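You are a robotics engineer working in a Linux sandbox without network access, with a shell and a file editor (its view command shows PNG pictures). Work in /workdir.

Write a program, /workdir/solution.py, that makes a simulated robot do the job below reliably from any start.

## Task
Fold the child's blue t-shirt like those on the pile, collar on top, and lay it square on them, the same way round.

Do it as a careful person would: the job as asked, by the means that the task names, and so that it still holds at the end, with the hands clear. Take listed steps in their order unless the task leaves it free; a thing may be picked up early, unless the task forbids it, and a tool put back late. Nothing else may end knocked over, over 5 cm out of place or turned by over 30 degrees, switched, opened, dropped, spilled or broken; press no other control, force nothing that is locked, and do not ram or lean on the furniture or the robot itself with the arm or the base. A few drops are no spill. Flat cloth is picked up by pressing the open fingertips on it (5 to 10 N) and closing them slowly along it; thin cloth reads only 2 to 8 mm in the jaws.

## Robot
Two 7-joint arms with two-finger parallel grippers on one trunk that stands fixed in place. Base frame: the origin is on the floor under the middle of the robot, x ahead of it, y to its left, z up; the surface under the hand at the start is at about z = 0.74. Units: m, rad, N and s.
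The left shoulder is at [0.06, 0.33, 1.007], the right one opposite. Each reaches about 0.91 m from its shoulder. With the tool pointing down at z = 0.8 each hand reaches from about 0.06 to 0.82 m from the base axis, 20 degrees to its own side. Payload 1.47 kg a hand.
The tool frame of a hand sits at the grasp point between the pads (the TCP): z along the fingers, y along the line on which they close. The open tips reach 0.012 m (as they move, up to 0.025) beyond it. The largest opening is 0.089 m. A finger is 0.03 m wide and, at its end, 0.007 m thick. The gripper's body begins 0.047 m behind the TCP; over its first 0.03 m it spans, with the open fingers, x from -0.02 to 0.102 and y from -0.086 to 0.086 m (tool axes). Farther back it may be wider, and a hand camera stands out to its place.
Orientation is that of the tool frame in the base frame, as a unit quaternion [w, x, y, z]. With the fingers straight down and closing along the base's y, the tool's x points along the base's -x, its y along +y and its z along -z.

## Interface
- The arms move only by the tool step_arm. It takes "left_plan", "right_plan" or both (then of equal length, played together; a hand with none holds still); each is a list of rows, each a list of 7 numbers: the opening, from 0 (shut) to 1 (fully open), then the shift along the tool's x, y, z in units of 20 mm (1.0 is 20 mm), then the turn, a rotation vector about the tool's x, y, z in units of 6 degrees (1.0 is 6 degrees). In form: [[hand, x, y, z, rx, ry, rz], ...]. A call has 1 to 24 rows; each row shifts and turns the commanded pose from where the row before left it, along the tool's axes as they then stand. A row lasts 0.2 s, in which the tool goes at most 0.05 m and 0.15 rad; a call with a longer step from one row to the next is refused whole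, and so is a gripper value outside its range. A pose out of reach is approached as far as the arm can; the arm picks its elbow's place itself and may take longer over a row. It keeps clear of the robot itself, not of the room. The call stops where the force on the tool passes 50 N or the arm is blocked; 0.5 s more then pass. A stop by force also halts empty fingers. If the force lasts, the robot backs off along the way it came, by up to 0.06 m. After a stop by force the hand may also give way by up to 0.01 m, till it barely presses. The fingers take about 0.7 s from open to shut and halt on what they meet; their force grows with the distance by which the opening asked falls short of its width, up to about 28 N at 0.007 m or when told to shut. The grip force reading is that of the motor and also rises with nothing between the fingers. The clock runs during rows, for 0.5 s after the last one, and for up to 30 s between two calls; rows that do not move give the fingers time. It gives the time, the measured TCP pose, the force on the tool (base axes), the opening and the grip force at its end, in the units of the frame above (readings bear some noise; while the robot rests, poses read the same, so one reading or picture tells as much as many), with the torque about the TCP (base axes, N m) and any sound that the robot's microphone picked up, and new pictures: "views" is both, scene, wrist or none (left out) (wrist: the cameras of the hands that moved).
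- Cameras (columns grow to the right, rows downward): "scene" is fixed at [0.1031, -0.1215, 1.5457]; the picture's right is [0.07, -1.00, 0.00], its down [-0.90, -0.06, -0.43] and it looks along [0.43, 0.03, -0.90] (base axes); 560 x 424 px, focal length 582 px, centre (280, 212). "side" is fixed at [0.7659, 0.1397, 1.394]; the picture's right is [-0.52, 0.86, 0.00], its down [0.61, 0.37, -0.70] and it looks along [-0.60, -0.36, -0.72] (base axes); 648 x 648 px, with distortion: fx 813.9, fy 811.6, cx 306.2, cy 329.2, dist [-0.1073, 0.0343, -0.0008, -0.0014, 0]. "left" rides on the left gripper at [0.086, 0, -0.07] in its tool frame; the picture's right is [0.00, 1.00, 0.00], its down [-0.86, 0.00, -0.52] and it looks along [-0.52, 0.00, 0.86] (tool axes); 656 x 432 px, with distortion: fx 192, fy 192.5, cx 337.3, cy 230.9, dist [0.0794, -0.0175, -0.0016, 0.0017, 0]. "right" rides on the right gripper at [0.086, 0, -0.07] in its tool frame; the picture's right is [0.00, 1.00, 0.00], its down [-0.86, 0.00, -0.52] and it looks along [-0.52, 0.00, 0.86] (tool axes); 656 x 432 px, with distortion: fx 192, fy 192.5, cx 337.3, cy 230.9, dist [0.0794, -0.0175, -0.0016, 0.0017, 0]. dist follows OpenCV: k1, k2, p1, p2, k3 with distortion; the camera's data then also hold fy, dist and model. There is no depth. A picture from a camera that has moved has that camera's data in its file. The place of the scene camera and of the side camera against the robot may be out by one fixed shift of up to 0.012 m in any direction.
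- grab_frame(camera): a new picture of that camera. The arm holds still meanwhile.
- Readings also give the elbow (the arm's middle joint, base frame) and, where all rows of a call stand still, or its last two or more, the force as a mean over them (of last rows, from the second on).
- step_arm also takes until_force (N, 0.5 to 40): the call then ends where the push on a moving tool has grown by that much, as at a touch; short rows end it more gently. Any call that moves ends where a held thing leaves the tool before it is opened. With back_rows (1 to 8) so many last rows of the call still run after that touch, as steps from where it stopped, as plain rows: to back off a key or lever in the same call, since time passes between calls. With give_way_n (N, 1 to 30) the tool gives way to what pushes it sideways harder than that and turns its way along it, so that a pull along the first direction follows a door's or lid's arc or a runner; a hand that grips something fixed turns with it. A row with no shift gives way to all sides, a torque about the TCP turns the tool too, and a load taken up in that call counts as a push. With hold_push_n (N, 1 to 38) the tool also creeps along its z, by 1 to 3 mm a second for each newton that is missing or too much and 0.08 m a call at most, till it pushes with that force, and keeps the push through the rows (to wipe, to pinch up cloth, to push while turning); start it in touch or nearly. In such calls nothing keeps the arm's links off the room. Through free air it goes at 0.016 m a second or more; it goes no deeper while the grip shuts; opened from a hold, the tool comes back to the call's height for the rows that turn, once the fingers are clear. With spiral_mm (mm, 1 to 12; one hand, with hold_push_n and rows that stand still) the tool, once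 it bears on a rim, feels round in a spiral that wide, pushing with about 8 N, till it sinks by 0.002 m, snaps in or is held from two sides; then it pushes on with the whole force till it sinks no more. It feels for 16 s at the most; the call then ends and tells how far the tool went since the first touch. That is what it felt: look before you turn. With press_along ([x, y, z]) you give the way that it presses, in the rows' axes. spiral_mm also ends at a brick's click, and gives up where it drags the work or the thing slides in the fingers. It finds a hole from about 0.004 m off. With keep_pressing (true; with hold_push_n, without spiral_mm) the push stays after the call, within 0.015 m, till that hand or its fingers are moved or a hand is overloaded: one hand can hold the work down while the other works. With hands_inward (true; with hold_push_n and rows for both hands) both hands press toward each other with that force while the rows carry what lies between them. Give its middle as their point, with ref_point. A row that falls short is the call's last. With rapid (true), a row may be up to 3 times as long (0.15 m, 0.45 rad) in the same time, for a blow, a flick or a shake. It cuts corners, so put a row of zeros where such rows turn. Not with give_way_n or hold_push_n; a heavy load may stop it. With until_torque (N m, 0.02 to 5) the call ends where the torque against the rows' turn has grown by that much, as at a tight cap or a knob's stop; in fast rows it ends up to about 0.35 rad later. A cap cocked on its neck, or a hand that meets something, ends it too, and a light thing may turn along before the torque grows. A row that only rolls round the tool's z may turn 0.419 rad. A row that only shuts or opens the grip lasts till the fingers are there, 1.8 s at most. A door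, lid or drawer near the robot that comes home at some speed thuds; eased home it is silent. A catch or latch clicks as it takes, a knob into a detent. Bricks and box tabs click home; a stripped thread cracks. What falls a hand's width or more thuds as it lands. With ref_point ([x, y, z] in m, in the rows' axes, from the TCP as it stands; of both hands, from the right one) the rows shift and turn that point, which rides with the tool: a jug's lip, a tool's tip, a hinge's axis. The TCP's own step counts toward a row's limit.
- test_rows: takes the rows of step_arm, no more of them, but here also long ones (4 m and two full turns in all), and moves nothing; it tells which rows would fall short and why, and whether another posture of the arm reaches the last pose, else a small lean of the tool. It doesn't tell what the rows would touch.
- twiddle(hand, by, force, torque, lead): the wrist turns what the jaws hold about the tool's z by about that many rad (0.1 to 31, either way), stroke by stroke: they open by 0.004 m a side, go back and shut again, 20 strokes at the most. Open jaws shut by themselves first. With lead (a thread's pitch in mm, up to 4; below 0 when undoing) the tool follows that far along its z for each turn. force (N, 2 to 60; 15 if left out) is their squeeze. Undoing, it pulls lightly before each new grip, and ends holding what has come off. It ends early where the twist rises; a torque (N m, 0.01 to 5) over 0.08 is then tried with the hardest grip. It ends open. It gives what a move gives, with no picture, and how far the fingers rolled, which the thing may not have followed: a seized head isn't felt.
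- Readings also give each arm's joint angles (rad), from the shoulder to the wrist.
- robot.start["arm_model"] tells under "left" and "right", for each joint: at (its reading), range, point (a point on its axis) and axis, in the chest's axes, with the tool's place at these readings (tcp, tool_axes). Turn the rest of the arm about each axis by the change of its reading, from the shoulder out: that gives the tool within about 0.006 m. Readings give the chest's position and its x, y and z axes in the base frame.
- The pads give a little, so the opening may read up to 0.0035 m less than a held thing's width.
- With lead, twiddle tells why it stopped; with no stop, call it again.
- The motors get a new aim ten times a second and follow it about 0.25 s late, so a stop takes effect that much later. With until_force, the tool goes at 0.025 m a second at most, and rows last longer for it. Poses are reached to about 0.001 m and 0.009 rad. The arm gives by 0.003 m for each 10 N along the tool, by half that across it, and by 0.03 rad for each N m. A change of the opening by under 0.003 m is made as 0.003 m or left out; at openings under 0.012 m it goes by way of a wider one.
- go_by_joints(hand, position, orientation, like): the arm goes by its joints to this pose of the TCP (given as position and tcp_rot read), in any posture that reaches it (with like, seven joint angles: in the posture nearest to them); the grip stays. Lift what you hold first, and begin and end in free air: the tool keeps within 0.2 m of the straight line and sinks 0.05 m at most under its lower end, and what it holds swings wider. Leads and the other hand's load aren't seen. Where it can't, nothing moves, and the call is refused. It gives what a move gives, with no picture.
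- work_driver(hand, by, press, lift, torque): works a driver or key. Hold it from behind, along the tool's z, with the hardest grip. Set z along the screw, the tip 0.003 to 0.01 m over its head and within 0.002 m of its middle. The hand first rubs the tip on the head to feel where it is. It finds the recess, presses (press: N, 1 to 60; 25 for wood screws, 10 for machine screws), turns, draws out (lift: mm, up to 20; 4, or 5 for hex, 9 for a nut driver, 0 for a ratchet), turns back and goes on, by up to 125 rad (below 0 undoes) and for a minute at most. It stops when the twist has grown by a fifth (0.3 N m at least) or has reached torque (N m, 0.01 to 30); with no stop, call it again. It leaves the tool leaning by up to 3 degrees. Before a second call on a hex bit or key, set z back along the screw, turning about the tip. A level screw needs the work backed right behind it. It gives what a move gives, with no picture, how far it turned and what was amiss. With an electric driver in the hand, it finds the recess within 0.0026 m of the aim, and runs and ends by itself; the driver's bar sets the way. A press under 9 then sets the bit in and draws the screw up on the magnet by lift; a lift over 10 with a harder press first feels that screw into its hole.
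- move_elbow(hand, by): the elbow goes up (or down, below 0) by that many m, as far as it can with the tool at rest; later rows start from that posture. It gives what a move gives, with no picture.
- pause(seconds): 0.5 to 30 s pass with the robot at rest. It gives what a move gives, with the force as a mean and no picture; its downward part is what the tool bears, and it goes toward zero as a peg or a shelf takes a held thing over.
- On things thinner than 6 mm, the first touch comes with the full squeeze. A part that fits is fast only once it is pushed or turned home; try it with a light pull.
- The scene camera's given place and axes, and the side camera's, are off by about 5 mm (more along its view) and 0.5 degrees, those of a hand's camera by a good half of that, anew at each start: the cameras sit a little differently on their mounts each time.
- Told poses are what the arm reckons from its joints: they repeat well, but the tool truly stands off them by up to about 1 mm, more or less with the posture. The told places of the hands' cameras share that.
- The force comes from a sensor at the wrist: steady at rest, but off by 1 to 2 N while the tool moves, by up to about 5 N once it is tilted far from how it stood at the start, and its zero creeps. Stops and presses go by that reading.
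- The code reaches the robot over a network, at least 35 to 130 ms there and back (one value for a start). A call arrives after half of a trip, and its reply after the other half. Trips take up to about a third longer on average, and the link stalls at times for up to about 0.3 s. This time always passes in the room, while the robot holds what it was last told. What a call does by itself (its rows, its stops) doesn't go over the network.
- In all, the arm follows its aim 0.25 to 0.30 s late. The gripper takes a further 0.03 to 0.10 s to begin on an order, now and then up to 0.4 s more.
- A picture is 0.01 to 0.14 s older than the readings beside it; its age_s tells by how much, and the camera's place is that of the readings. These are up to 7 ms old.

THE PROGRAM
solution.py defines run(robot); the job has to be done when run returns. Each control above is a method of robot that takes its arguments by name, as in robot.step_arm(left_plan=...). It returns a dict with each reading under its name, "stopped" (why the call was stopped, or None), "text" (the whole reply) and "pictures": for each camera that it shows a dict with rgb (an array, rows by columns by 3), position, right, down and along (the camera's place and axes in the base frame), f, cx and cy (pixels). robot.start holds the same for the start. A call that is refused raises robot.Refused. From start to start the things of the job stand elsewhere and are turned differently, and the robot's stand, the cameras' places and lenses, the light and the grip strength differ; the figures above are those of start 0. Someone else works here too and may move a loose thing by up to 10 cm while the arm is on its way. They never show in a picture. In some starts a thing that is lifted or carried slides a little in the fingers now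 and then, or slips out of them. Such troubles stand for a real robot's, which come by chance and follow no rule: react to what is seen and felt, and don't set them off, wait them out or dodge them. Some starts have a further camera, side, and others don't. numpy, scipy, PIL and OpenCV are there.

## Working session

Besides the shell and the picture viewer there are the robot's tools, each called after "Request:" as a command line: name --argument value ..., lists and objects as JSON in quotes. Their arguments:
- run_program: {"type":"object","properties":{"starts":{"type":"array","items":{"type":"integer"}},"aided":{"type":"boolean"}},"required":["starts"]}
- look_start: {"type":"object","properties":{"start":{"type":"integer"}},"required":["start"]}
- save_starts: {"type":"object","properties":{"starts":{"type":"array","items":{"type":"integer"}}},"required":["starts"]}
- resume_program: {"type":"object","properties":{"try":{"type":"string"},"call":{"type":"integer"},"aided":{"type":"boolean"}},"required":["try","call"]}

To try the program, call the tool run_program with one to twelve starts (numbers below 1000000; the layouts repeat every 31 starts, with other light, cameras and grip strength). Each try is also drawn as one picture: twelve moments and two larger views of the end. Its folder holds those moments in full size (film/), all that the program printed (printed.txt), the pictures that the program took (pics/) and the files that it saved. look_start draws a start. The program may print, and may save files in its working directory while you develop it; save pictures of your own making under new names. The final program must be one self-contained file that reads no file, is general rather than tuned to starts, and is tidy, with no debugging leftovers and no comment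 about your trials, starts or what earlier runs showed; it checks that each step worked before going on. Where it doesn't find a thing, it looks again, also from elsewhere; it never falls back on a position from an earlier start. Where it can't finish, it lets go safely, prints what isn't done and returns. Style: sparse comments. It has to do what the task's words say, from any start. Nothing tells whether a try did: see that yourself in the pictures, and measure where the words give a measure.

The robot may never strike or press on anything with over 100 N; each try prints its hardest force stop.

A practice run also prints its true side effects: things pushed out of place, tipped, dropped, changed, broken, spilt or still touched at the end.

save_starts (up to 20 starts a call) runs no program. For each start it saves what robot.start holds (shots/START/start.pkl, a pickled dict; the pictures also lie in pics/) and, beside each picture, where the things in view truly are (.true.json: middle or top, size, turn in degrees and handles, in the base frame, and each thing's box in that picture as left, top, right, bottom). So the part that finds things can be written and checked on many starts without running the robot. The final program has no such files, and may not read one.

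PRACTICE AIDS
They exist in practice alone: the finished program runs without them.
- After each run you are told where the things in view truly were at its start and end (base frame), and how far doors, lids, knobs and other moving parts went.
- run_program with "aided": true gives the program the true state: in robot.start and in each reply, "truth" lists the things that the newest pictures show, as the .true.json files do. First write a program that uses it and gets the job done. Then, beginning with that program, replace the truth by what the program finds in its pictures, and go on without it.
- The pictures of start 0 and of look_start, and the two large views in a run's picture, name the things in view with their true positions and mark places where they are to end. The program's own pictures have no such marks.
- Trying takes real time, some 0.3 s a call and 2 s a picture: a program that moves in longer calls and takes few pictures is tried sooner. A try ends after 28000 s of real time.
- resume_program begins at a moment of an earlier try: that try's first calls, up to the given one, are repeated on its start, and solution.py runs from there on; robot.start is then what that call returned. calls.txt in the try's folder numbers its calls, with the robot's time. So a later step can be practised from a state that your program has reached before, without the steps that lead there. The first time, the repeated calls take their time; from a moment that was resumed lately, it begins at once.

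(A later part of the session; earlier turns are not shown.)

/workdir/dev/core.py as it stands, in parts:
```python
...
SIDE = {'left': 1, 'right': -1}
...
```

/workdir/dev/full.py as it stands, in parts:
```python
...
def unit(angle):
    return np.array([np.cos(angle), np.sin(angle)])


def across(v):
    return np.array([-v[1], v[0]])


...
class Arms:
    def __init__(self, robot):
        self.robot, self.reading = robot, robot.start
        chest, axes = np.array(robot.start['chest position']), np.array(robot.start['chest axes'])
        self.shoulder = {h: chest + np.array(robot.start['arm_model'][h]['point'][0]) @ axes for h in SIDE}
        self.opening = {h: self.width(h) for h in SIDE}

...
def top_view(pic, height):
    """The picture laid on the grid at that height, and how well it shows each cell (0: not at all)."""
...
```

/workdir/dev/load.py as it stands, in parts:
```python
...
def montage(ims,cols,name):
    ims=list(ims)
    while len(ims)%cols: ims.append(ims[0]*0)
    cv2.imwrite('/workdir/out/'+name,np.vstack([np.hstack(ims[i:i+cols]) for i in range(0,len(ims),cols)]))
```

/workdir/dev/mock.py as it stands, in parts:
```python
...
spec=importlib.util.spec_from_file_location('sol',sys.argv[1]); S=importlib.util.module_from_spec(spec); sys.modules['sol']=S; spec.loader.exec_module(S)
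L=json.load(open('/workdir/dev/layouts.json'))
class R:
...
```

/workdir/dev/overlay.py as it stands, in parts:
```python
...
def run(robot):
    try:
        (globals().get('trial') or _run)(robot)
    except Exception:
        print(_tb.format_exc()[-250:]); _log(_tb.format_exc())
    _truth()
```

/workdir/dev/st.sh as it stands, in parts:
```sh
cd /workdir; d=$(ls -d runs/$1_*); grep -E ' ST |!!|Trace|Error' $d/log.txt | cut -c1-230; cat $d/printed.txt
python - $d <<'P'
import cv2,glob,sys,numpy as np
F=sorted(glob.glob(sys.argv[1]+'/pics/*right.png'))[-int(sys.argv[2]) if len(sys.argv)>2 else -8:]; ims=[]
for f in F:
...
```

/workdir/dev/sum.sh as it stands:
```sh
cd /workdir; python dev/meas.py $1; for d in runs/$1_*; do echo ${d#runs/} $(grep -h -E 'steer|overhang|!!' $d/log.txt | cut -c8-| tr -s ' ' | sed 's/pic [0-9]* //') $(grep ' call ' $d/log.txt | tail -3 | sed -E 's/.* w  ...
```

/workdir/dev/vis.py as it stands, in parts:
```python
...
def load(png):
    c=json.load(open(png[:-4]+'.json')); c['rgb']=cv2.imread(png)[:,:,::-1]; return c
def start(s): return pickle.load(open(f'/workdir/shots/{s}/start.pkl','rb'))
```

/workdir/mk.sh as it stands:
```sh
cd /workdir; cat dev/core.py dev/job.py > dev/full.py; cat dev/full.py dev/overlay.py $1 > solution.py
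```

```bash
        self.carry(course((0.1, 0.088, 30, steer), (0.05, 0.073, 30, steer), (0.007, 0.053, 30, steer),
                          (-0.01, 0.033, 30, steer / 2), (0, 0.028, 30, 0)), 0.025)
        self.trail = {}
        away = (0.004, 0, 0.022), (0.012, 0, 0.04), (0.024, 0.01, 0.04), (0.036, 0.03, 0.04), (0.04, 0.07, 0.04)
        arms.move({'right': [shifted(arms.pose('right'), -pile.u * back, z, opening) for back, z, opening in away]})

        # Pat down the lip that the pinch leaves.
        pat = (-0.09, 0.09), (-0.09, 0.05), (-0.1, 0.024), (-0.1, 0.09)
        arms.move({'right': [pose(pile.place((ahead, 0)), pile.height + z, pile.angle - np.pi, opening=0.06)
                             for ahead, z in pat]}, level=True)

    def take_up_again(self, beside):
        """Draw a packet that has stopped short further onto the pile, or back off it if it lies mostly on the table."""
        pile = self.pile
        behind = self.overhang(0.22, TABLE + 0.01)[0]
        packet = replace(self.packet, origin=pile.place((behind, 0)), angle=pile.angle)
        if behind > 0.12:
            goal = pile.place((max(behind, 0.26), 0)), pile.angle
            self.packet = self.slide(packet, {'right': (0.055, -np.pi)}, [goal])
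            self.lifted = False
        elif beside < 0.025:
            packet.origin += 0.012 * pile.u  # its end hangs down
            grip = self.fold_grip(0.015)
            self.arms.move({'right': grip.pose(packet, CLEAR)})
            self.draw_onto_pile(packet, grip, pile.height + 0.035)
        else:
            raise Trouble('the shirt does not lie square on the pile')

    def stack(self):
        """Look where the packet lies and take it a step further; tell whether it lies square on the pile."""
        self.park_left()
        if self.lifted:
            behind, beside = self.overhang(0, self.pile.height + 0.025)
            if max(behind, beside) < 0.025:
                return True
            self.take_up_again(beside)
            return False
        self.pile = self.find_folded(self.pile, 3)
        self.packet = self.find_folded(self.packet, 5)
        if self.set_behind_pile():
            grip = self.fold_grip()
            packet = self.hover(self.packet, {'right': grip}, 0.09)['right']
            self.check_in_place(['right'], self.pile)
            self.draw_onto_pile(packet, grip, TABLE)
        return False

    def complete(self, step):
        """Repeat the step until it tells that it is done; after any trouble, let go and look again."""
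        for _ in range(8):
            try:
                done, self.slack = step(), 0.0
                if done:
                    return True
            except Trouble as trouble:
                print('Trouble:', trouble)
                self.slack = min(self.slack + 0.003, 0.012)
                self.let_go()
        return False


def run(robot):
    job = Job(robot)
    for step, left_undone in ((job.find_pile, 'the pile was not found; the shirt is neither folded nor stacked'),
                              (job.fold, 'the shirt is not fully folded, and not on the pile'),
                              (job.stack, 'the shirt does not lie neatly folded and square on the pile')):
        if not job.complete(step):
            print('Not done:', left_undone)
            return
E
sed -i "s/    try: j.do()/    try: msg=[j.complete(s) for s in (j.find_pile,j.fold,j.stack)]/" dev/mock.py
sed -i "s/j.arms.rise(0.9)/j.arms.rise()/" dev/t4.py
sh mk.sh; awk 'length>120{print FILENAME": "FNR": "length}' dev/full.py; python -m pyflakes dev/full.py 2>&1 | head; python dev/mock.py dev/full.py 2>&1 | cut -c1-200; cat dev/t3.py; grep -n "arm_model" -r runs/*/solution.py | head -3
```

```text
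python3.13: No module named pyflakes
0 t134 j7 2.5 lean fold_sr:6 fold_sl:6 slide:0 find_s:0 fold_a:13 slideP:0 draw_o:23 gap fold_a:31 :31 [True, True, True]
1 t118 j7 2.5 lean fold_sr:6 fold_sl:6 fold_a:16 slideP:0 draw_o:30 gap fold_a:31 :31 [True, True, True]
2 t130 j7 2.5 lean fold_sr:6 fold_sl:6 slide:0 find_s:0 fold_a:13 slideP:0 draw_o:30 gap fold_a:31 :31 [True, True, True]
3 t130 j7 2.7 lean fold_sr:6 fold_sl:6 slide:0 find_s:0 fold_a:13 slideP:0 draw_o:23 gap fold_a:31 :31 [True, True, True]
4 t120 j7 2.5 lean fold_sr:6 fold_sl:6 fold_a:16 slideP:0 draw_o:27 gap fold_a:31 :31 [True, True, True]
5 t119 j7 2.5 lean fold_sr:6 fold_sl:6 fold_a:15 slideP:0 draw_o:29 gap fold_a:31 :31 [True, True, True]
6 t131 j7 2.6 lean fold_sr:6 fold_sl:6 slide:0 find_s:0 fold_a:13 slideP:0 draw_o:26 gap fold_a:31 :31 [True, True, True]
7 t121 j7 2.9 lean fold_sr:6 fold_sl:6 fold_a:15 slideP:0 draw_o:23 gap fold_a:22 :25 slideP:34 [True, True, True]
8 t130 j7 2.5 lean fold_sr:6 fold_sl:6 slide:0 find_s:0 fold_a:13 slideP:0 draw_o:23 gap fold_a:31 :31 [True, True, True]
9 t131 j7 2.5 lean fold_sr:9 fold_sl:6 slide:0 find_s:0 fold_a:13 slideP:0 draw_o:23 gap fold_a:31 :31 [True, True, True]
10 t121 j7 2.8 lean fold_sr:6 fold_sl:6 fold_a:15 slideP:2 draw_o:25 gap fold_a:23 :26 [True, True, True]
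11 t130 j7 2.5 lean fold_sr:6 fold_sl:6 slide:0 find_s:0 fold_a:13 slideP:0 draw_o:23 gap fold_a:31 :31 [True, True, True]
12 t119 j7 2.6 lean fold_sr:6 fold_sl:6 fold_a:16 slideP:0 draw_o:30 gap fold_a:26 :31 [True, True, True]
13 t144 j7 2.7 lean fold_sr:22 slide:0 find_s:0 fold_sl:6 fold_a:13 slideP:22 draw_o:30 gap fold_a:31 :31 [True, True, True]
14 t132 j7 2.5 lean fold_sr:6 fold_sl:6 slide:0 find_s:0 fold_a:13 slideP:0 draw_o:23 gap fold_a:31 :31 [True, True, True]
15 t131 j7 2.5 lean fold_sr:10 fold_sl:6 slide:0 find_s:0 fold_a:13 slideP:0 draw_o:23 gap fold_a:31 :31 [True, True, True]
16 t118 j7 2.8 lean fold_sr:6 fold_sl:6 fold_a:15 slideP:0 draw_o:26 gap fold_a:21 :24 slideP:39 [True, True, True]
17 t131 j7 2.5 lean fold_sr:9 fold_sl:6 slide:0 find_s:0 fold_a:13 slideP:0 draw_o:23 gap fold_a:31 :31 [True, True, True]
18 t132 j7 2.5 lean fold_sr:6 fold_sl:6 slide:0 find_s:0 fold_a:13 slideP:0 draw_o:23 gap fold_a:31 :31 [True, True, True]
19 t132 j7 2.7 lean fold_sr:6 fold_sl:6 slide:0 find_s:0 fold_a:13 slideP:0 draw_o:23 gap fold_a:31 :31 [True, True, True]
20 t118 j7 2.5 lean fold_sr:6 fold_sl:6 fold_a:14 slideP:0 draw_o:24 gap fold_a:31 :31 [True, True, True]
21 t130 j7 2.8 lean fold_sr:7 slide:0 find_s:0 fold_sl:6 fold_a:13 slideP:0 draw_o:23 gap fold_a:31 :31 [True, True, True]
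22 t129 j7 2.5 lean fold_sr:12 fold_sl:6 slide:0 find_s:0 fold_a:13 slideP:0 draw_o:30 gap fold_a:31 :31 [True, True, True]
23 t129 j7 2.5 lean fold_sr:6 fold_sl:6 slide:0 find_s:0 fold_a:13 slideP:0 draw_o:23 gap fold_a:31 :31 [True, True, True]
24 t130 j7 2.5 lean fold_sr:6 fold_sl:6 slide:0 find_s:0 fold_a:13 slideP:0 draw_o:30 gap fold_a:31 :31 [True, True, True]
25 t135 j7 2.5 lean fold_sr:6 fold_sl:15 slide:0 find_s:0 fold_a:13 slideP:0 draw_o:27 gap fold_a:31 :31 [True, True, True]
26 t129 j7 2.5 lean fold_sr:24 fold_sl:6 slide:0 find_s:0 fold_a:13 slideP:0 draw_o:23 gap fold_a:31 :31 [True, True, True]
27 t132 j7 2.5 lean fold_sr:17 fold_sl:6 slide:0 find_s:0 fold_a:13 slideP:3 draw_o:27 gap fold_a:31 :31 [True, True, True]
28 t119 j7 2.6 lean fold_sr:6 fold_sl:6 fold_a:16 slideP:0 draw_o:24 gap fold_a:26 :29 [True, True, True]
29 t130 j7 2.5 lean fold_sr:15 fold_sl:6 slide:0 find_s:0 fold_a:13 slideP:0 draw_o:23 gap fold_a:31 :31 [True, True, True]
30 t133 j7 2.5 lean fold_sr:6 fold_sl:6 slide:0 find_s:0 fold_a:13 slideP:0 draw_o:23 gap fold_a:31 :31 [True, True, True]
HEMS = [[0.2505, -0.0465], [0.23349999999999999, 0.023000000000000007], [0.247, 0.010499999999999995], [0.27949999999999997, 0.10350000000000001], [0.2345, -0.02500000000000001], [0.2205, 0.0040000000000000036], [0.27049999999999996, 0.0745], [0.2495, 0.11000000000000001], [0.2585, -0.0010000000000000009], [0.257, 0.0675], [0.26, 0.0905], [0.2525, 0.003500000000000003], [0.2435, 0.0585], [0.30300000000000005, 0.1845], [0.266, 0.021000000000000005], [0.272, 0.067], [0.2505, 0.0955], [0.262, 0.0625], [0.2565, 0.0025000000000000022], [0.27949999999999997, 0.0985], [0.2265, 0.009499999999999995], [0.2605, 0.1415], [0.281, 0.0655], [0.2825, 0.028499999999999998], [0.2465, 0.011999999999999997], [0.3005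, -0.0945], [0.307, 0.1175], [0.249, 0.1215], [0.2275, 0.0625], [0.313, 0.058], [0.2665, -0.007500000000000007]]

# step, which carry of the job's step (counted over the whole run), hand, row
MODES = [('draw_onto_pile', 1, 'right', 6), ('draw_onto_pile', 2, 'right', 4), ('draw_onto_pile', 1, 'right', 3), ('draw_onto_pile', 2, 'right', 1),
         ('draw_onto_pile', 2, 'right', 2), ('draw_onto_pile', 2, 'right', 6), ('draw_onto_pile', 1, 'right', 8), ('fold_side', 2, 'right', 6),
         ('fold_across', 1, 'left', 1), ('fold_across', 3, 'left', 7), ('fold_across', 3, 'right', 6), ('fold_side', 4, 'left', 8)]

def trial(robot):
    import inspect
    t = [t for t in robot.start['truth'] if 'neck' in t][0]
    n = np.linalg.norm(np.array(HEMS) - np.mean(t['own_corners'][:2], axis=0)[:2], axis=1).argmin()
    name, which, hand, row = MODES[n % len(MODES)]
    print('inject', n, name, which, hand, row)
    st = {'n': 0, 'armed': False}
    carry, play = Job.carry, Arms.play

    def c(self, *a, **k):
        if name in [f.function for f in inspect.stack()[1:3]]:
            st['n'] += 1
            st['armed'] = st['n'] == which
        return carry(self, *a, **k)

    def p(self, plans, **o):
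        if st['armed']:
            st['armed'] = False
            r = min(row, len(plans[hand]) - 1)
            _log('INJECT', len(plans[hand]), r)
            play(self, {h: rows[:r] for h, rows in plans.items()})
            play(self, {hand: [[0.15] + [0] * 6] * 2})
            with suppress(Trouble): play(self, {hand: [[0.15, 0, 0, -0.8, 0, 0, 0]] * 2})
            with suppress(Trouble): play(self, {hand: [[0] * 7] * 2})
            raise Trouble('injected slip')
        return play(self, plans, **o)
    Job.carry, Arms.play = c, p
    _run(robot)
runs/017_start13/solution.py:115:        model = robot.start.get('arm_model')
runs/017_start18/solution.py:115:        model = robot.start.get('arm_model')
runs/017_start2/solution.py:115:        model = robot.start.get('arm_model')
```

```bash
cd /workdir; python - <<'E'
p='dev/overlay.py'; s=open(p).read()
s=s.replace("""def run(robot):
    try:
""","""def run(robot):
    robot.start.setdefault('arm_model', {h: {'point': [[0.06, 0.33 * SIDE[h], 0]]} for h in SIDE})
    try:
""")
open(p,'w').write(s)
E
sh mk.sh
```

```text
(no output)
```

Request:
run_program --starts '[171,172,173,175,176,177,178,179,180,181,182,183]' --aided true

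```text
start 171: the program ran to its end; ended at 164 s after 102 calls; force stops 0; side effects: none; picture: runs/076_start171/film.png
truly, at the start (base frame, m): small blue t-shirt middle [0.481, 0.073, 0.742], its own corners (two of the hem, then the upper outer ends) [[0.234, -0.07, 0.742], [0.267, 0.261, 0.742], [0.62, 0.312, 0.743], [0.57, -0.19, 0.743]], the middle of its top edge [0.683, 0.053, 0.742], 100% lying open; folded blue t-shirt middle [0.449, -0.4, 0.771], turned -81.0 degrees; folded blue t-shirt middle [0.461, -0.389, 0.75], turned -84.0 degrees
truly, at the end (base frame, m): small blue t-shirt middle [0.437, -0.401, 0.792], its own corners (two of the hem, then the upper outer ends) [[0.512, -0.351, 0.79], [0.518, -0.424, 0.79], [0.477, -0.354, 0.792], [0.481, -0.439, 0.797]], the middle of its top edge [0.555, -0.381, 0.783], 29% lying open; folded blue t-shirt middle [0.449, -0.4, 0.771], turned -81.0 degrees; folded blue t-shirt middle [0.461, -0.389, 0.75], turned -84.0 degrees; wash basket middle [0.62, 0.56, 0.782], turned -90.0 degrees

start 172: the program ran to its end; ended at 182 s after 109 calls; force stops 0; side effects: none; picture: runs/076_start172/film.png
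truly, at the start (base frame, m): small blue t-shirt middle [0.491, 0.096, 0.742], its own corners (two of the hem, then the upper outer ends) [[0.286, -0.102, 0.742], [0.238, 0.227, 0.742], [0.568, 0.362, 0.743], [0.641, -0.137, 0.743]], the middle of its top edge [0.692, 0.125, 0.742], 100% lying open; folded blue t-shirt middle [0.414, -0.394, 0.771], turned -89.0 degrees; folded blue t-shirt middle [0.424, -0.39, 0.75], turned -91.0 degrees
truly, at the end (base frame, m): small blue t-shirt middle [0.408, -0.394, 0.793], its own corners (two of the hem, then the upper outer ends) [[0.498, -0.351, 0.791], [0.501, -0.431, 0.791], [0.445, -0.35, 0.793], [0.434, -0.444, 0.795]], the middle of its top edge [0.518, -0.392, 0.783], 27% lying open; folded blue t-shirt middle [0.413, -0.394, 0.771], turned -89.0 degrees; folded blue t-shirt middle [0.424, -0.39, 0.75], turned -91.0 degrees

start 173: the program ran to its end; ended at 181 s after 110 calls; force stops 0; side effects: none; picture: runs/076_start173/film.png
truly, at the start (base frame, m): small blue t-shirt middle [0.484, 0.046, 0.742], its own corners (two of the hem, then the upper outer ends) [[0.288, -0.161, 0.742], [0.225, 0.166, 0.742], [0.549, 0.316, 0.743], [0.645, -0.18, 0.743]], the middle of its top edge [0.683, 0.085, 0.742], 100% lying open; folded blue t-shirt middle [0.341, -0.43, 0.771], turned -87.0 degrees; folded blue t-shirt middle [0.352, -0.425, 0.75], turned -90.0 degrees
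truly, at the end (base frame, m): small blue t-shirt middle [0.331, -0.426, 0.794], its own corners (two of the hem, then the upper outer ends) [[0.42, -0.379, 0.792], [0.422, -0.448, 0.793], [0.366, -0.376, 0.795], [0.36, -0.468, 0.8]], the middle of its top edge [0.442, -0.423, 0.783], 27% lying open; folded blue t-shirt middle [0.341, -0.43, 0.771], turned -87.0 degrees; folded blue t-shirt middle [0.352, -0.425, 0.75], turned -90.0 degrees; wash basket middle [0.62, 0.56, 0.782], turned -90.0 degrees

start 175: the program ran to its end; ended at 159 s after 98 calls; force stops 0; side effects: none; picture: runs/076_start175/film.png
truly, at the start (base frame, m): small blue t-shirt middle [0.458, 0.01, 0.742], its own corners (two of the hem, then the upper outer ends) [[0.227, -0.157, 0.742], [0.226, 0.176, 0.742], [0.572, 0.263, 0.743], [0.574, -0.242, 0.743]], the middle of its top edge [0.661, 0.011, 0.742], 100% lying open; folded blue t-shirt middle [0.444, -0.388, 0.771], turned -82.0 degrees; folded blue t-shirt middle [0.456, -0.378, 0.75], turned -85.0 degrees
truly, at the end (base frame, m): small blue t-shirt middle [0.433, -0.39, 0.793], its own corners (two of the hem, then the upper outer ends) [[0.519, -0.333, 0.792], [0.534, -0.405, 0.792], [0.465, -0.344, 0.797], [0.465, -0.43, 0.798]], the middle of its top edge [0.544, -0.382, 0.783], 27% lying open; folded blue t-shirt middle [0.444, -0.388, 0.771], turned -82.0 degrees; folded blue t-shirt middle [0.456, -0.378, 0.75], turned -85.0 degrees; wash basket middle [0.62, 0.56, 0.782], turned -90.0 degrees

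start 176: the program ran to its end; ended at 164 s after 98 calls; force stops 0; side effects: none; picture: runs/076_start176/film.png
truly, at the start (base frame, m): small blue t-shirt middle [0.488, 0.096, 0.742], its own corners (two of the hem, then the upper outer ends) [[0.228, -0.022, 0.742], [0.293, 0.305, 0.742], [0.65, 0.321, 0.743], [0.551, -0.174, 0.743]], the middle of its top edge [0.687, 0.056, 0.742], 100% lying open; folded blue t-shirt middle [0.394, -0.364, 0.771], turned -71.0 degrees; folded blue t-shirt middle [0.403, -0.354, 0.75], turned -74.0 degrees
truly, at the end (base frame, m): small blue t-shirt middle [0.393, -0.368, 0.793], its own corners (two of the hem, then the upper outer ends) [[0.461, -0.295, 0.791], [0.486, -0.378, 0.79], [0.419, -0.32, 0.789], [0.434, -0.405, 0.797]], the middle of its top edge [0.499, -0.329, 0.783], 29% lying open; folded blue t-shirt middle [0.394, -0.364, 0.771], turned -71.0 degrees; folded blue t-shirt middle [0.403, -0.354, 0.75], turned -74.0 degrees

start 177: the program ran to its end; ended at 180 s after 108 calls; force stops 0; side effects: none; picture: runs/076_start177/film.png
truly, at the start (base frame, m): small blue t-shirt middle [0.511, 0.091, 0.742], its own corners (two of the hem, then the upper outer ends) [[0.299, -0.1, 0.742], [0.263, 0.231, 0.742], [0.598, 0.354, 0.743], [0.653, -0.148, 0.743]], the middle of its top edge [0.713, 0.113, 0.742], 100% lying open; folded blue t-shirt middle [0.463, -0.385, 0.771], turned -60.0 degrees; folded blue t-shirt middle [0.469, -0.38, 0.75], turned -62.0 degrees
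truly, at the end (base frame, m): small blue t-shirt middle [0.454, -0.392, 0.793], its own corners (two of the hem, then the upper outer ends) [[0.513, -0.312, 0.793], [0.551, -0.376, 0.791], [0.463, -0.355, 0.793], [0.506, -0.419, 0.796]], the middle of its top edge [0.548, -0.332, 0.783], 28% lying open; folded blue t-shirt middle [0.46, -0.387, 0.771], turned -59.0 degrees; folded blue t-shirt middle [0.466, -0.382, 0.75], turned -62.0 degrees

start 178: the program ran to its end; ended at 190 s after 111 calls; force stops 0; side effects: none; picture: runs/076_start178/film.png
truly, at the start (base frame, m): small blue t-shirt middle [0.514, 0.027, 0.742], its own corners (two of the hem, then the upper outer ends) [[0.281, -0.138, 0.742], [0.284, 0.195, 0.742], [0.63, 0.279, 0.743], [0.627, -0.226, 0.743]], the middle of its top edge [0.717, 0.026, 0.742], 100% lying open; wash basket middle [0.62, 0.56, 0.782], turned -90.0 degrees; folded blue t-shirt middle [0.382, -0.387, 0.771], turned -71.0 degrees; folded blue t-shirt middle [0.39, -0.378, 0.75], turned -73.0 degrees
truly, at the end (base frame, m): small blue t-shirt middle [0.38, -0.387, 0.793], its own corners (two of the hem, then the upper outer ends) [[0.453, -0.318, 0.79], [0.477, -0.394, 0.791], [0.406, -0.33, 0.795], [0.427, -0.419, 0.797]], the middle of its top edge [0.487, -0.346, 0.783], 29% lying open; folded blue t-shirt middle [0.382, -0.387, 0.771], turned -71.0 degrees; folded blue t-shirt middle [0.39, -0.378, 0.75], turned -73.0 degrees; wash basket middle [0.62, 0.56, 0.782], turned -90.0 degrees

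start 179: the program ran to its end; ended at 182 s after 110 calls; force stops 0; side effects: none; picture: runs/076_start179/film.png
truly, at the start (base frame, m): small blue t-shirt middle [0.476, 0.043, 0.742], its own corners (two of the hem, then the upper outer ends) [[0.269, -0.153, 0.742], [0.224, 0.177, 0.742], [0.556, 0.308, 0.743], [0.623, -0.192, 0.743]], the middle of its top edge [0.677, 0.07, 0.742], 100% lying open; folded blue t-shirt middle [0.405, -0.435, 0.771], turned -61.0 degrees; folded blue t-shirt middle [0.411, -0.431, 0.75], turned -64.0 degrees
truly, at the end (base frame, m): small blue t-shirt middle [0.399, -0.439, 0.793], its own corners (two of the hem, then the upper outer ends) [[0.463, -0.359, 0.791], [0.494, -0.428, 0.791], [0.419, -0.382, 0.798], [0.446, -0.469, 0.796]], the middle of its top edge [0.497, -0.388, 0.783], 28% lying open; folded blue t-shirt middle [0.405, -0.435, 0.771], turned -61.0 degrees; folded blue t-shirt middle [0.411, -0.431, 0.75], turned -64.0 degrees; wash basket middle [0.62, 0.56, 0.782], turned -90.0 degrees

start 180: the program ran to its end; ended at 186 s after 108 calls; force stops 0; side effects: none; picture: runs/076_start180/film.png
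truly, at the start (base frame, m): small blue t-shirt middle [0.532, -0.091, 0.742], its own corners (two of the hem, then the upper outer ends) [[0.303, -0.261, 0.742], [0.298, 0.072, 0.742], [0.643, 0.163, 0.743], [0.651, -0.341, 0.743]], the middle of its top edge [0.735, -0.088, 0.742], 100% lying open; folded blue t-shirt middle [0.385, -0.538, 0.771], turned -97.0 degrees; folded blue t-shirt middle [0.395, -0.542, 0.75], turned -99.0 degrees
truly, at the end (base frame, m): small blue t-shirt middle [0.38, -0.54, 0.793], its own corners (two of the hem, then the upper outer ends) [[0.474, -0.503, 0.791], [0.464, -0.586, 0.791], [0.421, -0.518, 0.786], [0.405, -0.593, 0.798]], the middle of its top edge [0.494, -0.553, 0.783], 29% lying open; folded blue t-shirt middle [0.385, -0.538, 0.771], turned -97.0 degrees; folded blue t-shirt middle [0.395, -0.542, 0.75], turned -99.0 degrees; wash basket middle [0.62, 0.46, 0.782], turned -90.0 degrees

start 181: the program ran to its end; ended at 178 s after 112 calls; force stops 0; side effects: none; picture: runs/076_start181/film.png
truly, at the start (base frame, m): small blue t-shirt middle [0.537, 0.142, 0.742], its own corners (two of the hem, then the upper outer ends) [[0.324, -0.048, 0.742], [0.29, 0.283, 0.742], [0.625, 0.404, 0.743], [0.677, -0.098, 0.743]], the middle of its top edge [0.739, 0.162, 0.742], 100% lying open; folded blue t-shirt middle [0.381, -0.264, 0.771], turned -85.0 degrees; folded blue t-shirt middle [0.393, -0.257, 0.75], turned -88.0 degrees; wash basket middle [0.62, 0.66, 0.782], turned -90.0 degrees
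truly, at the end (base frame, m): small blue t-shirt middle [0.371, -0.271, 0.793], its own corners (two of the hem, then the upper outer ends) [[0.459, -0.231, 0.791], [0.458, -0.292, 0.795], [0.415, -0.227, 0.792], [0.402, -0.317, 0.796]], the middle of its top edge [0.487, -0.268, 0.783], 29% lying open; folded blue t-shirt middle [0.381, -0.264, 0.771], turned -85.0 degrees; folded blue t-shirt middle [0.393, -0.257, 0.75], turned -88.0 degrees

start 182: the program ran to its end; ended at 182 s after 108 calls; force stops 0; side effects: none; picture: runs/076_start182/film.png
truly, at the start (base frame, m): small blue t-shirt middle [0.478, 0.157, 0.742], its own corners (two of the hem, then the upper outer ends) [[0.275, -0.043, 0.742], [0.224, 0.286, 0.742], [0.552, 0.424, 0.743], [0.631, -0.075, 0.743]], the middle of its top edge [0.678, 0.188, 0.742], 100% lying open; folded blue t-shirt middle [0.459, -0.285, 0.771], turned -104.0 degrees; folded blue t-shirt middle [0.468, -0.285, 0.75], turned -107.0 degrees
truly, at the end (base frame, m): small blue t-shirt middle [0.448, -0.278, 0.793], its own corners (two of the hem, then the upper outer ends) [[0.547, -0.262, 0.79], [0.523, -0.336, 0.79], [0.501, -0.238, 0.795], [0.457, -0.336, 0.795]], the middle of its top edge [0.557, -0.312, 0.783], 27% lying open; folded blue t-shirt middle [0.459, -0.285, 0.771], turned -104.0 degrees; folded blue t-shirt middle [0.468, -0.285, 0.75], turned -107.0 degrees

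start 183: the program ran to its end; ended at 165 s after 100 calls; force stops 0; side effects: none; picture: runs/076_start183/film.png
truly, at the start (base frame, m): small blue t-shirt middle [0.459, 0.065, 0.742], its own corners (two of the hem, then the upper outer ends) [[0.229, -0.104, 0.742], [0.226, 0.229, 0.742], [0.571, 0.319, 0.743], [0.576, -0.186, 0.743]], the middle of its top edge [0.662, 0.067, 0.742], 100% lying open; folded blue t-shirt middle [0.399, -0.439, 0.771], turned -79.0 degrees; folded blue t-shirt middle [0.41, -0.427, 0.75], turned -82.0 degrees
truly, at the end (base frame, m): small blue t-shirt middle [0.383, -0.437, 0.793], its own corners (two of the hem, then the upper outer ends) [[0.461, -0.376, 0.791], [0.478, -0.454, 0.79], [0.408, -0.384, 0.791], [0.417, -0.48, 0.795]], the middle of its top edge [0.493, -0.41, 0.783], 28% lying open; folded blue t-shirt middle [0.399, -0.439, 0.771], turned -79.0 degrees; folded blue t-shirt middle [0.41, -0.427, 0.75], turned -82.0 degrees; wash basket middle [0.62, 0.56, 0.782], turned -90.0 degrees
```

```bash
cd /workdir; sh dev/sum.sh 076; cd dev; python e20.py 076 | tail -2
```

```text
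171   strip hem 183 sh [-91, 97] own [-32, 29] top 22 | pack W 191 L 218 over 43 neckv  -5 top 31 | end -105,-89 -110, 93   97,-93   98, 92 neck 108,  2 top 31
172   strip hem 186 sh [-82, 91] own [-40, 39] top 26 | pack W 196 L 213 over 28 neckv  -4 top 30 | end -100,-89 -109, 87   97,-93   86,100 neck 105,  0 top 35
173   strip hem 173 sh [-91, 92] own [-29, 21] top 32 | pack W 186 L 204 over 24 neckv  18 top 40 | end  -93,-86 -113, 86   95,-90   78,108 neck 101,  2 top 37
175   strip hem 188 sh [-92, 87] own [-35, 31] top 30 | pack W 190 L 211 over 21 neckv  13 top 33 | end -109,-90 -110, 86   94,-93   81,102 neck 100, -8 top 33
176   strip hem 191 sh [-90, 92] own [-40, 34] top 24 | pack W 197 L 218 over 37 neckv  -5 top 32 | end  -99,-94 -101, 88  103,-97  102, 88 neck 111, -1 top 33
177   strip hem 182 sh [-90, 88] own [-32, 30] top 28 | pack W 186 L 217 over 30 neckv  -4 top 32 | end -103,-92 -106, 86   96,-88   98, 87 neck 104,  2 top 32
178   strip hem 188 sh [-89, 91] own [-35, 35] top 25 | pack W 190 L 222 over 36 neckv  -7 top 31 | end  -94,-90 -106, 88  101,-91  102, 88 neck 113,  5 top 40
179   strip hem 181 sh [-82, 96] own [-30, 29] top 22 | pack W 190 L 218 over 31 neckv  -7 top 31 | end -108,-80 -104, 92   91,-98   89, 98 neck 103, -3 top 33
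180   strip hem 179 sh [-91, 92] own [-35, 29] top 23 | pack W 191 L 220 over 35 neckv  -3 top 32 | end -104,-87 -109, 81   99,-97   82,103 neck 110, -2 top 37
181   strip hem 185 sh [-92, 99] own [-34, 31] top 21 | pack W 190 L 217 over 29 neckv  -2 top 31 | end -116,-90 -108, 88   86,-109  100, 82 neck 105,-13 top 31
182   strip hem 187 sh [-81, 89] own [-36, 37] top 20 | pack W 187 L 213 over 28 neckv   7 top 41 | end -113,-81 -110, 95   91,-92   81,100 neck 102, -2 top 30
183   strip hem 183 sh [-89, 92] own [-34, 30] top 27 | pack W 189 L 217 over 33 neckv  -3 top 33 | end -109,-88 -123, 85   95,-79   71,105 neck  98, 11 top 38
076_start171 steer 0.9 before -4 true neck [221.0, -3.0] overhang 0.001 0.009 080>071>071> maxmis 0.001
076_start172 steer -2.8 before 2 true neck [218.0, -1.0] overhang 0.001 0.007 064>051>051> maxmis 0.0
076_start173 steer 0.8 before -4 true neck [218.0, -2.0] overhang -0.002 0.011 071>065>065> maxmis 0.0
076_start175 steer 5.9 before -3 true neck [210.0, -17.0] overhang -0.002 0.008 075>068>068> maxmis 0.0
076_start176 steer 1.0 before -6 true neck [228.0, -2.0] overhang 0.009 0.010 068>056>056> maxmis 0.001
076_start177 steer -0.2 before 7 true neck [225.0, 0.0] overhang 0.002 0.004 077>065>065> maxmis 0.0
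076_start178 steer 1.1 before -1 true neck [233.0, -3.0] overhang 0.009 0.006 081>036>036> maxmis 0.0
076_start179 steer 5.8 before 6 true neck [224.0, -4.0] overhang 0.005 0.013 072>040>040> maxmis 0.0
076_start180 steer -6.1 before -0 true neck [228.0, 2.0] overhang 0.005 0.013 067>035>035> maxmis 0.002
076_start181 steer -1.2 before 2 true neck [218.0, -5.0] overhang 0.002 0.020 083>076>076> maxmis 0.0
076_start182 steer 0.8 before 6 true neck [211.0, -3.0] overhang 0.001 0.008 087>080>080> maxmis 0.001
076_start183 steer -2.5 before 4 true neck [209.0, -1.0] overhang -0.004 0.011 040>040>040> maxmis 0.002
mean       -0  -0 |  -2  -1 |   0   1 |  36   3  8.6 | 7.2 5.7 5.7 | -107  -0;  105  -1;  34  31
sd          3   3 |   3   2 |   1   3 |   3   0  0.5 | 1.2 1.5 1.5 |    5   4;    5   6;   3   3
```

View /workdir/out/m.png

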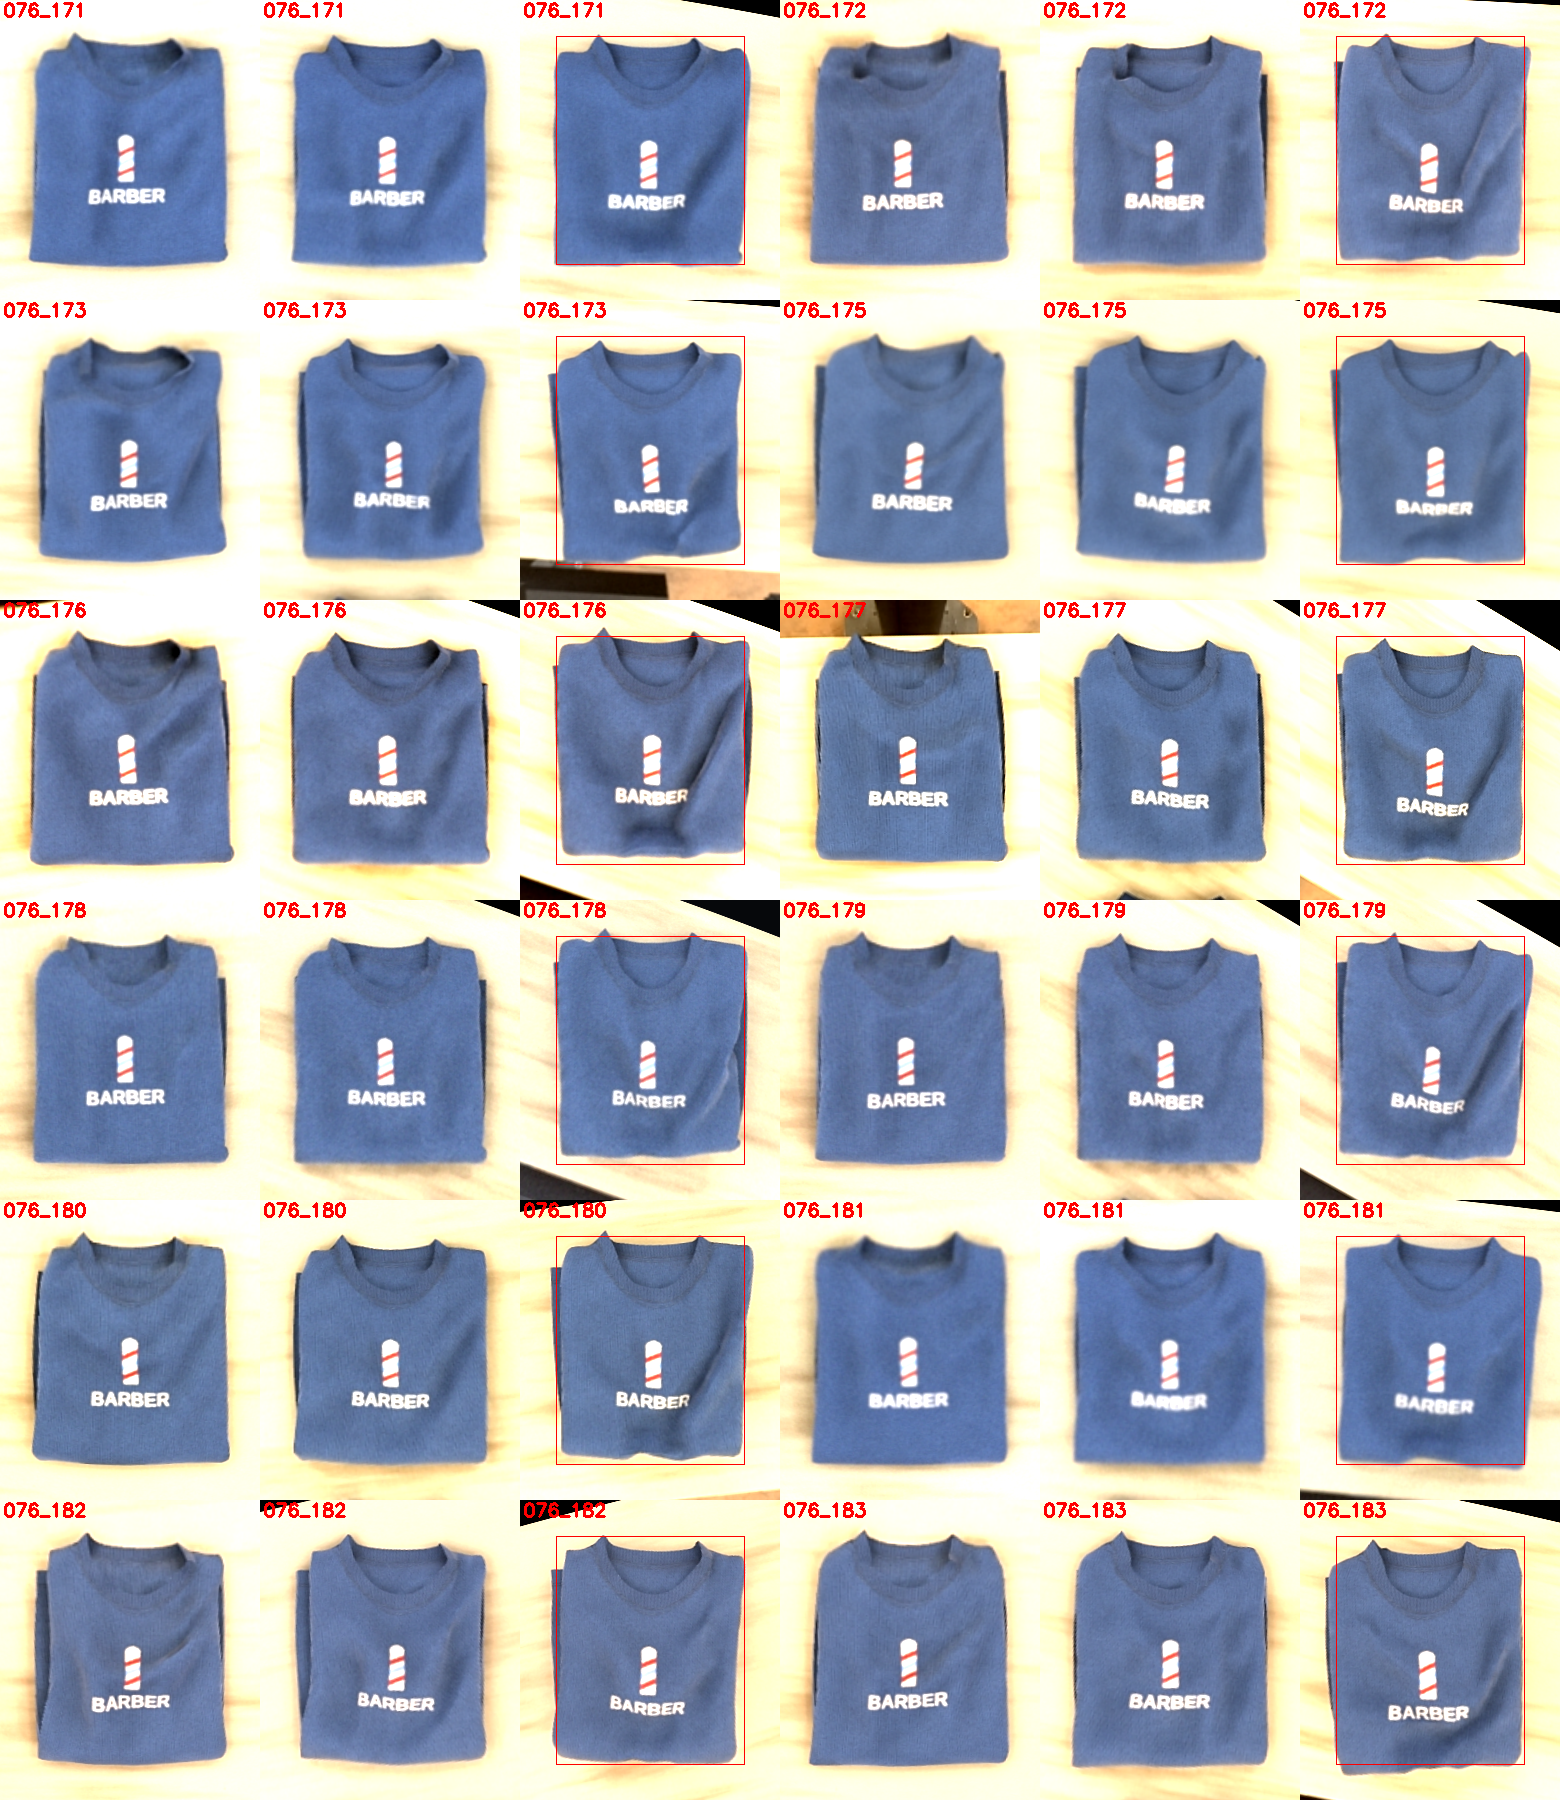

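```bash
cd /workdir; cp dev/full.py solution.py; cp dev/full.py dev/final_v1.py; python - <<'E'
import random
random.seed(5)
for b in range(4):
    lay=[(b*12+i)*7%31 for i in range(12)]
    print([31*random.randint(7,32000)+l for l in lay],lay)
E
cat > dev/fin.py <<'E'
from load import *
import json
# fin.py run: the last picture of each try, seen from above and turned like the true pile (red: the pile's true box)
LAY=json.load(open('/workdir/dev/layouts.json')); ims=[]
for d in sorted(glob.glob(f'/workdir/runs/{sys.argv[1]}_*'),key=os.path.getmtime):
    n=int(d.split('start')[-1]); l=LAY[str(n%31)]
    f=sorted(glob.glob(d+'/pics/*right.png'))[-1]; p=json.load(open(f[:-4]+'.json')); p['rgb']=cv2.imread(f)[...,::-1].copy(); p['hidden']=[]; p['position']=np.array(p['position'])
    c=np.array(l['pc']); u=S.unit(l['pa']); v=S.across(u); k=1.3
    g=np.mgrid[0:420,0:380]; G=c+((210-g[0])[...,None]*u+(190-g[1])[...,None]*v)*0.001/k
    old=S.GRID; S.GRID=G; rgb,w=S.top_view(p,0.797); S.GRID=old
    blue=(rgb[...,2]-rgb[...,0])/(rgb[...,2]+rgb[...,0]+20); m=np.uint8(blue>np.median(blue[150:270,130:250])-0.14)
    cs=max(cv2.findContours(m,0,1)[0],key=cv2.contourArea); x,y,W,H=cv2.boundingRect(cs)
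    print(n,'layout',n%31,'outline mm: fold %.0f collar %.0f left %.0f right %.0f; size %.0f x %.0f; fill %.2f'%((210-y-H)/k,(210-y)/k,(190-x)/k,(190-x-W)/k,H/k,W/k,cv2.contourArea(cs)/np.prod(cv2.minAreaRect(cs)[1])),'|',open(d+'/printed.txt').read().strip().replace('\n',' / '))
    md=np.median(rgb[150:270,130:250].reshape(-1,3),axis=0); im=np.uint8(np.clip((rgb-md)*1.5+md*125/md.mean(),0,255))[...,::-1].copy()
    cv2.rectangle(im,(int(190-94.5*k),int(210-114.5*k)),(int(190+94.5*k),int(210+114.5*k)),(0,0,255),1)
    cv2.putText(im,str(n),(3,20),0,0.7,(0,0,255),2); ims.append(im)
montage(ims,4,'m.png')
E
cd dev; python fin.py 076
```

```text
[632958, 259694, 753717, 364426, 807981, 701565, 957570, 855029, 751806, 662533, 937107, 538640] [0, 7, 14, 21, 28, 4, 11, 18, 25, 1, 8, 15]
[29689, 853862, 473189, 788435, 958477, 253203, 659434, 52895, 915353, 159549, 115226, 377865] [22, 29, 5, 12, 19, 26, 2, 9, 16, 23, 30, 6]
[476700, 882404, 250693, 386976, 552554, 103805, 583227, 253487, 13523, 742960, 220369, 414839] [13, 20, 27, 3, 10, 17, 24, 0, 7, 14, 21, 28]
[284119, 185174, 931041, 881386, 778039, 395816, 162331, 774185, 809966, 73289, 141186, 627924] [4, 11, 18, 25, 1, 8, 15, 22, 29, 5, 12, 19]
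176 layout 21 outline mm: fold -105 collar 121 left 92 right -104; size 226 x 195; fill 0.90 | 
175 layout 20 outline mm: fold -110 collar 111 left 96 right -99; size 221 x 195; fill 0.89 | 
183 layout 28 outline mm: fold -122 collar 107 left 108 right -85; size 229 x 194; fill 0.91 | 
171 layout 16 outline mm: fold -115 collar 113 left 93 right -100; size 228 x 193; fill 0.91 | 
180 layout 25 outline mm: fold -109 collar 115 left 100 right -99; size 225 x 199; fill 0.88 | 
179 layout 24 outline mm: fold -108 collar 114 left 96 right -98; size 222 x 194; fill 0.87 | 
172 layout 17 outline mm: fold -112 collar 112 left 98 right -95; size 223 x 193; fill 0.89 | 
178 layout 23 outline mm: fold -105 collar 120 left 98 right -92; size 225 x 191; fill 0.90 | 
173 layout 18 outline mm: fold -110 collar 108 left 100 right -90; size 218 x 190; fill 0.87 | 
177 layout 22 outline mm: fold -111 collar 108 left 97 right -88; size 218 x 185; fill 0.89 | 
182 layout 27 outline mm: fold -110 collar 114 left 101 right -90; size 224 x 191; fill 0.89 | 
181 layout 26 outline mm: fold -117 collar 111 left 87 right -112; size 228 x 198; fill 0.90 | 
```

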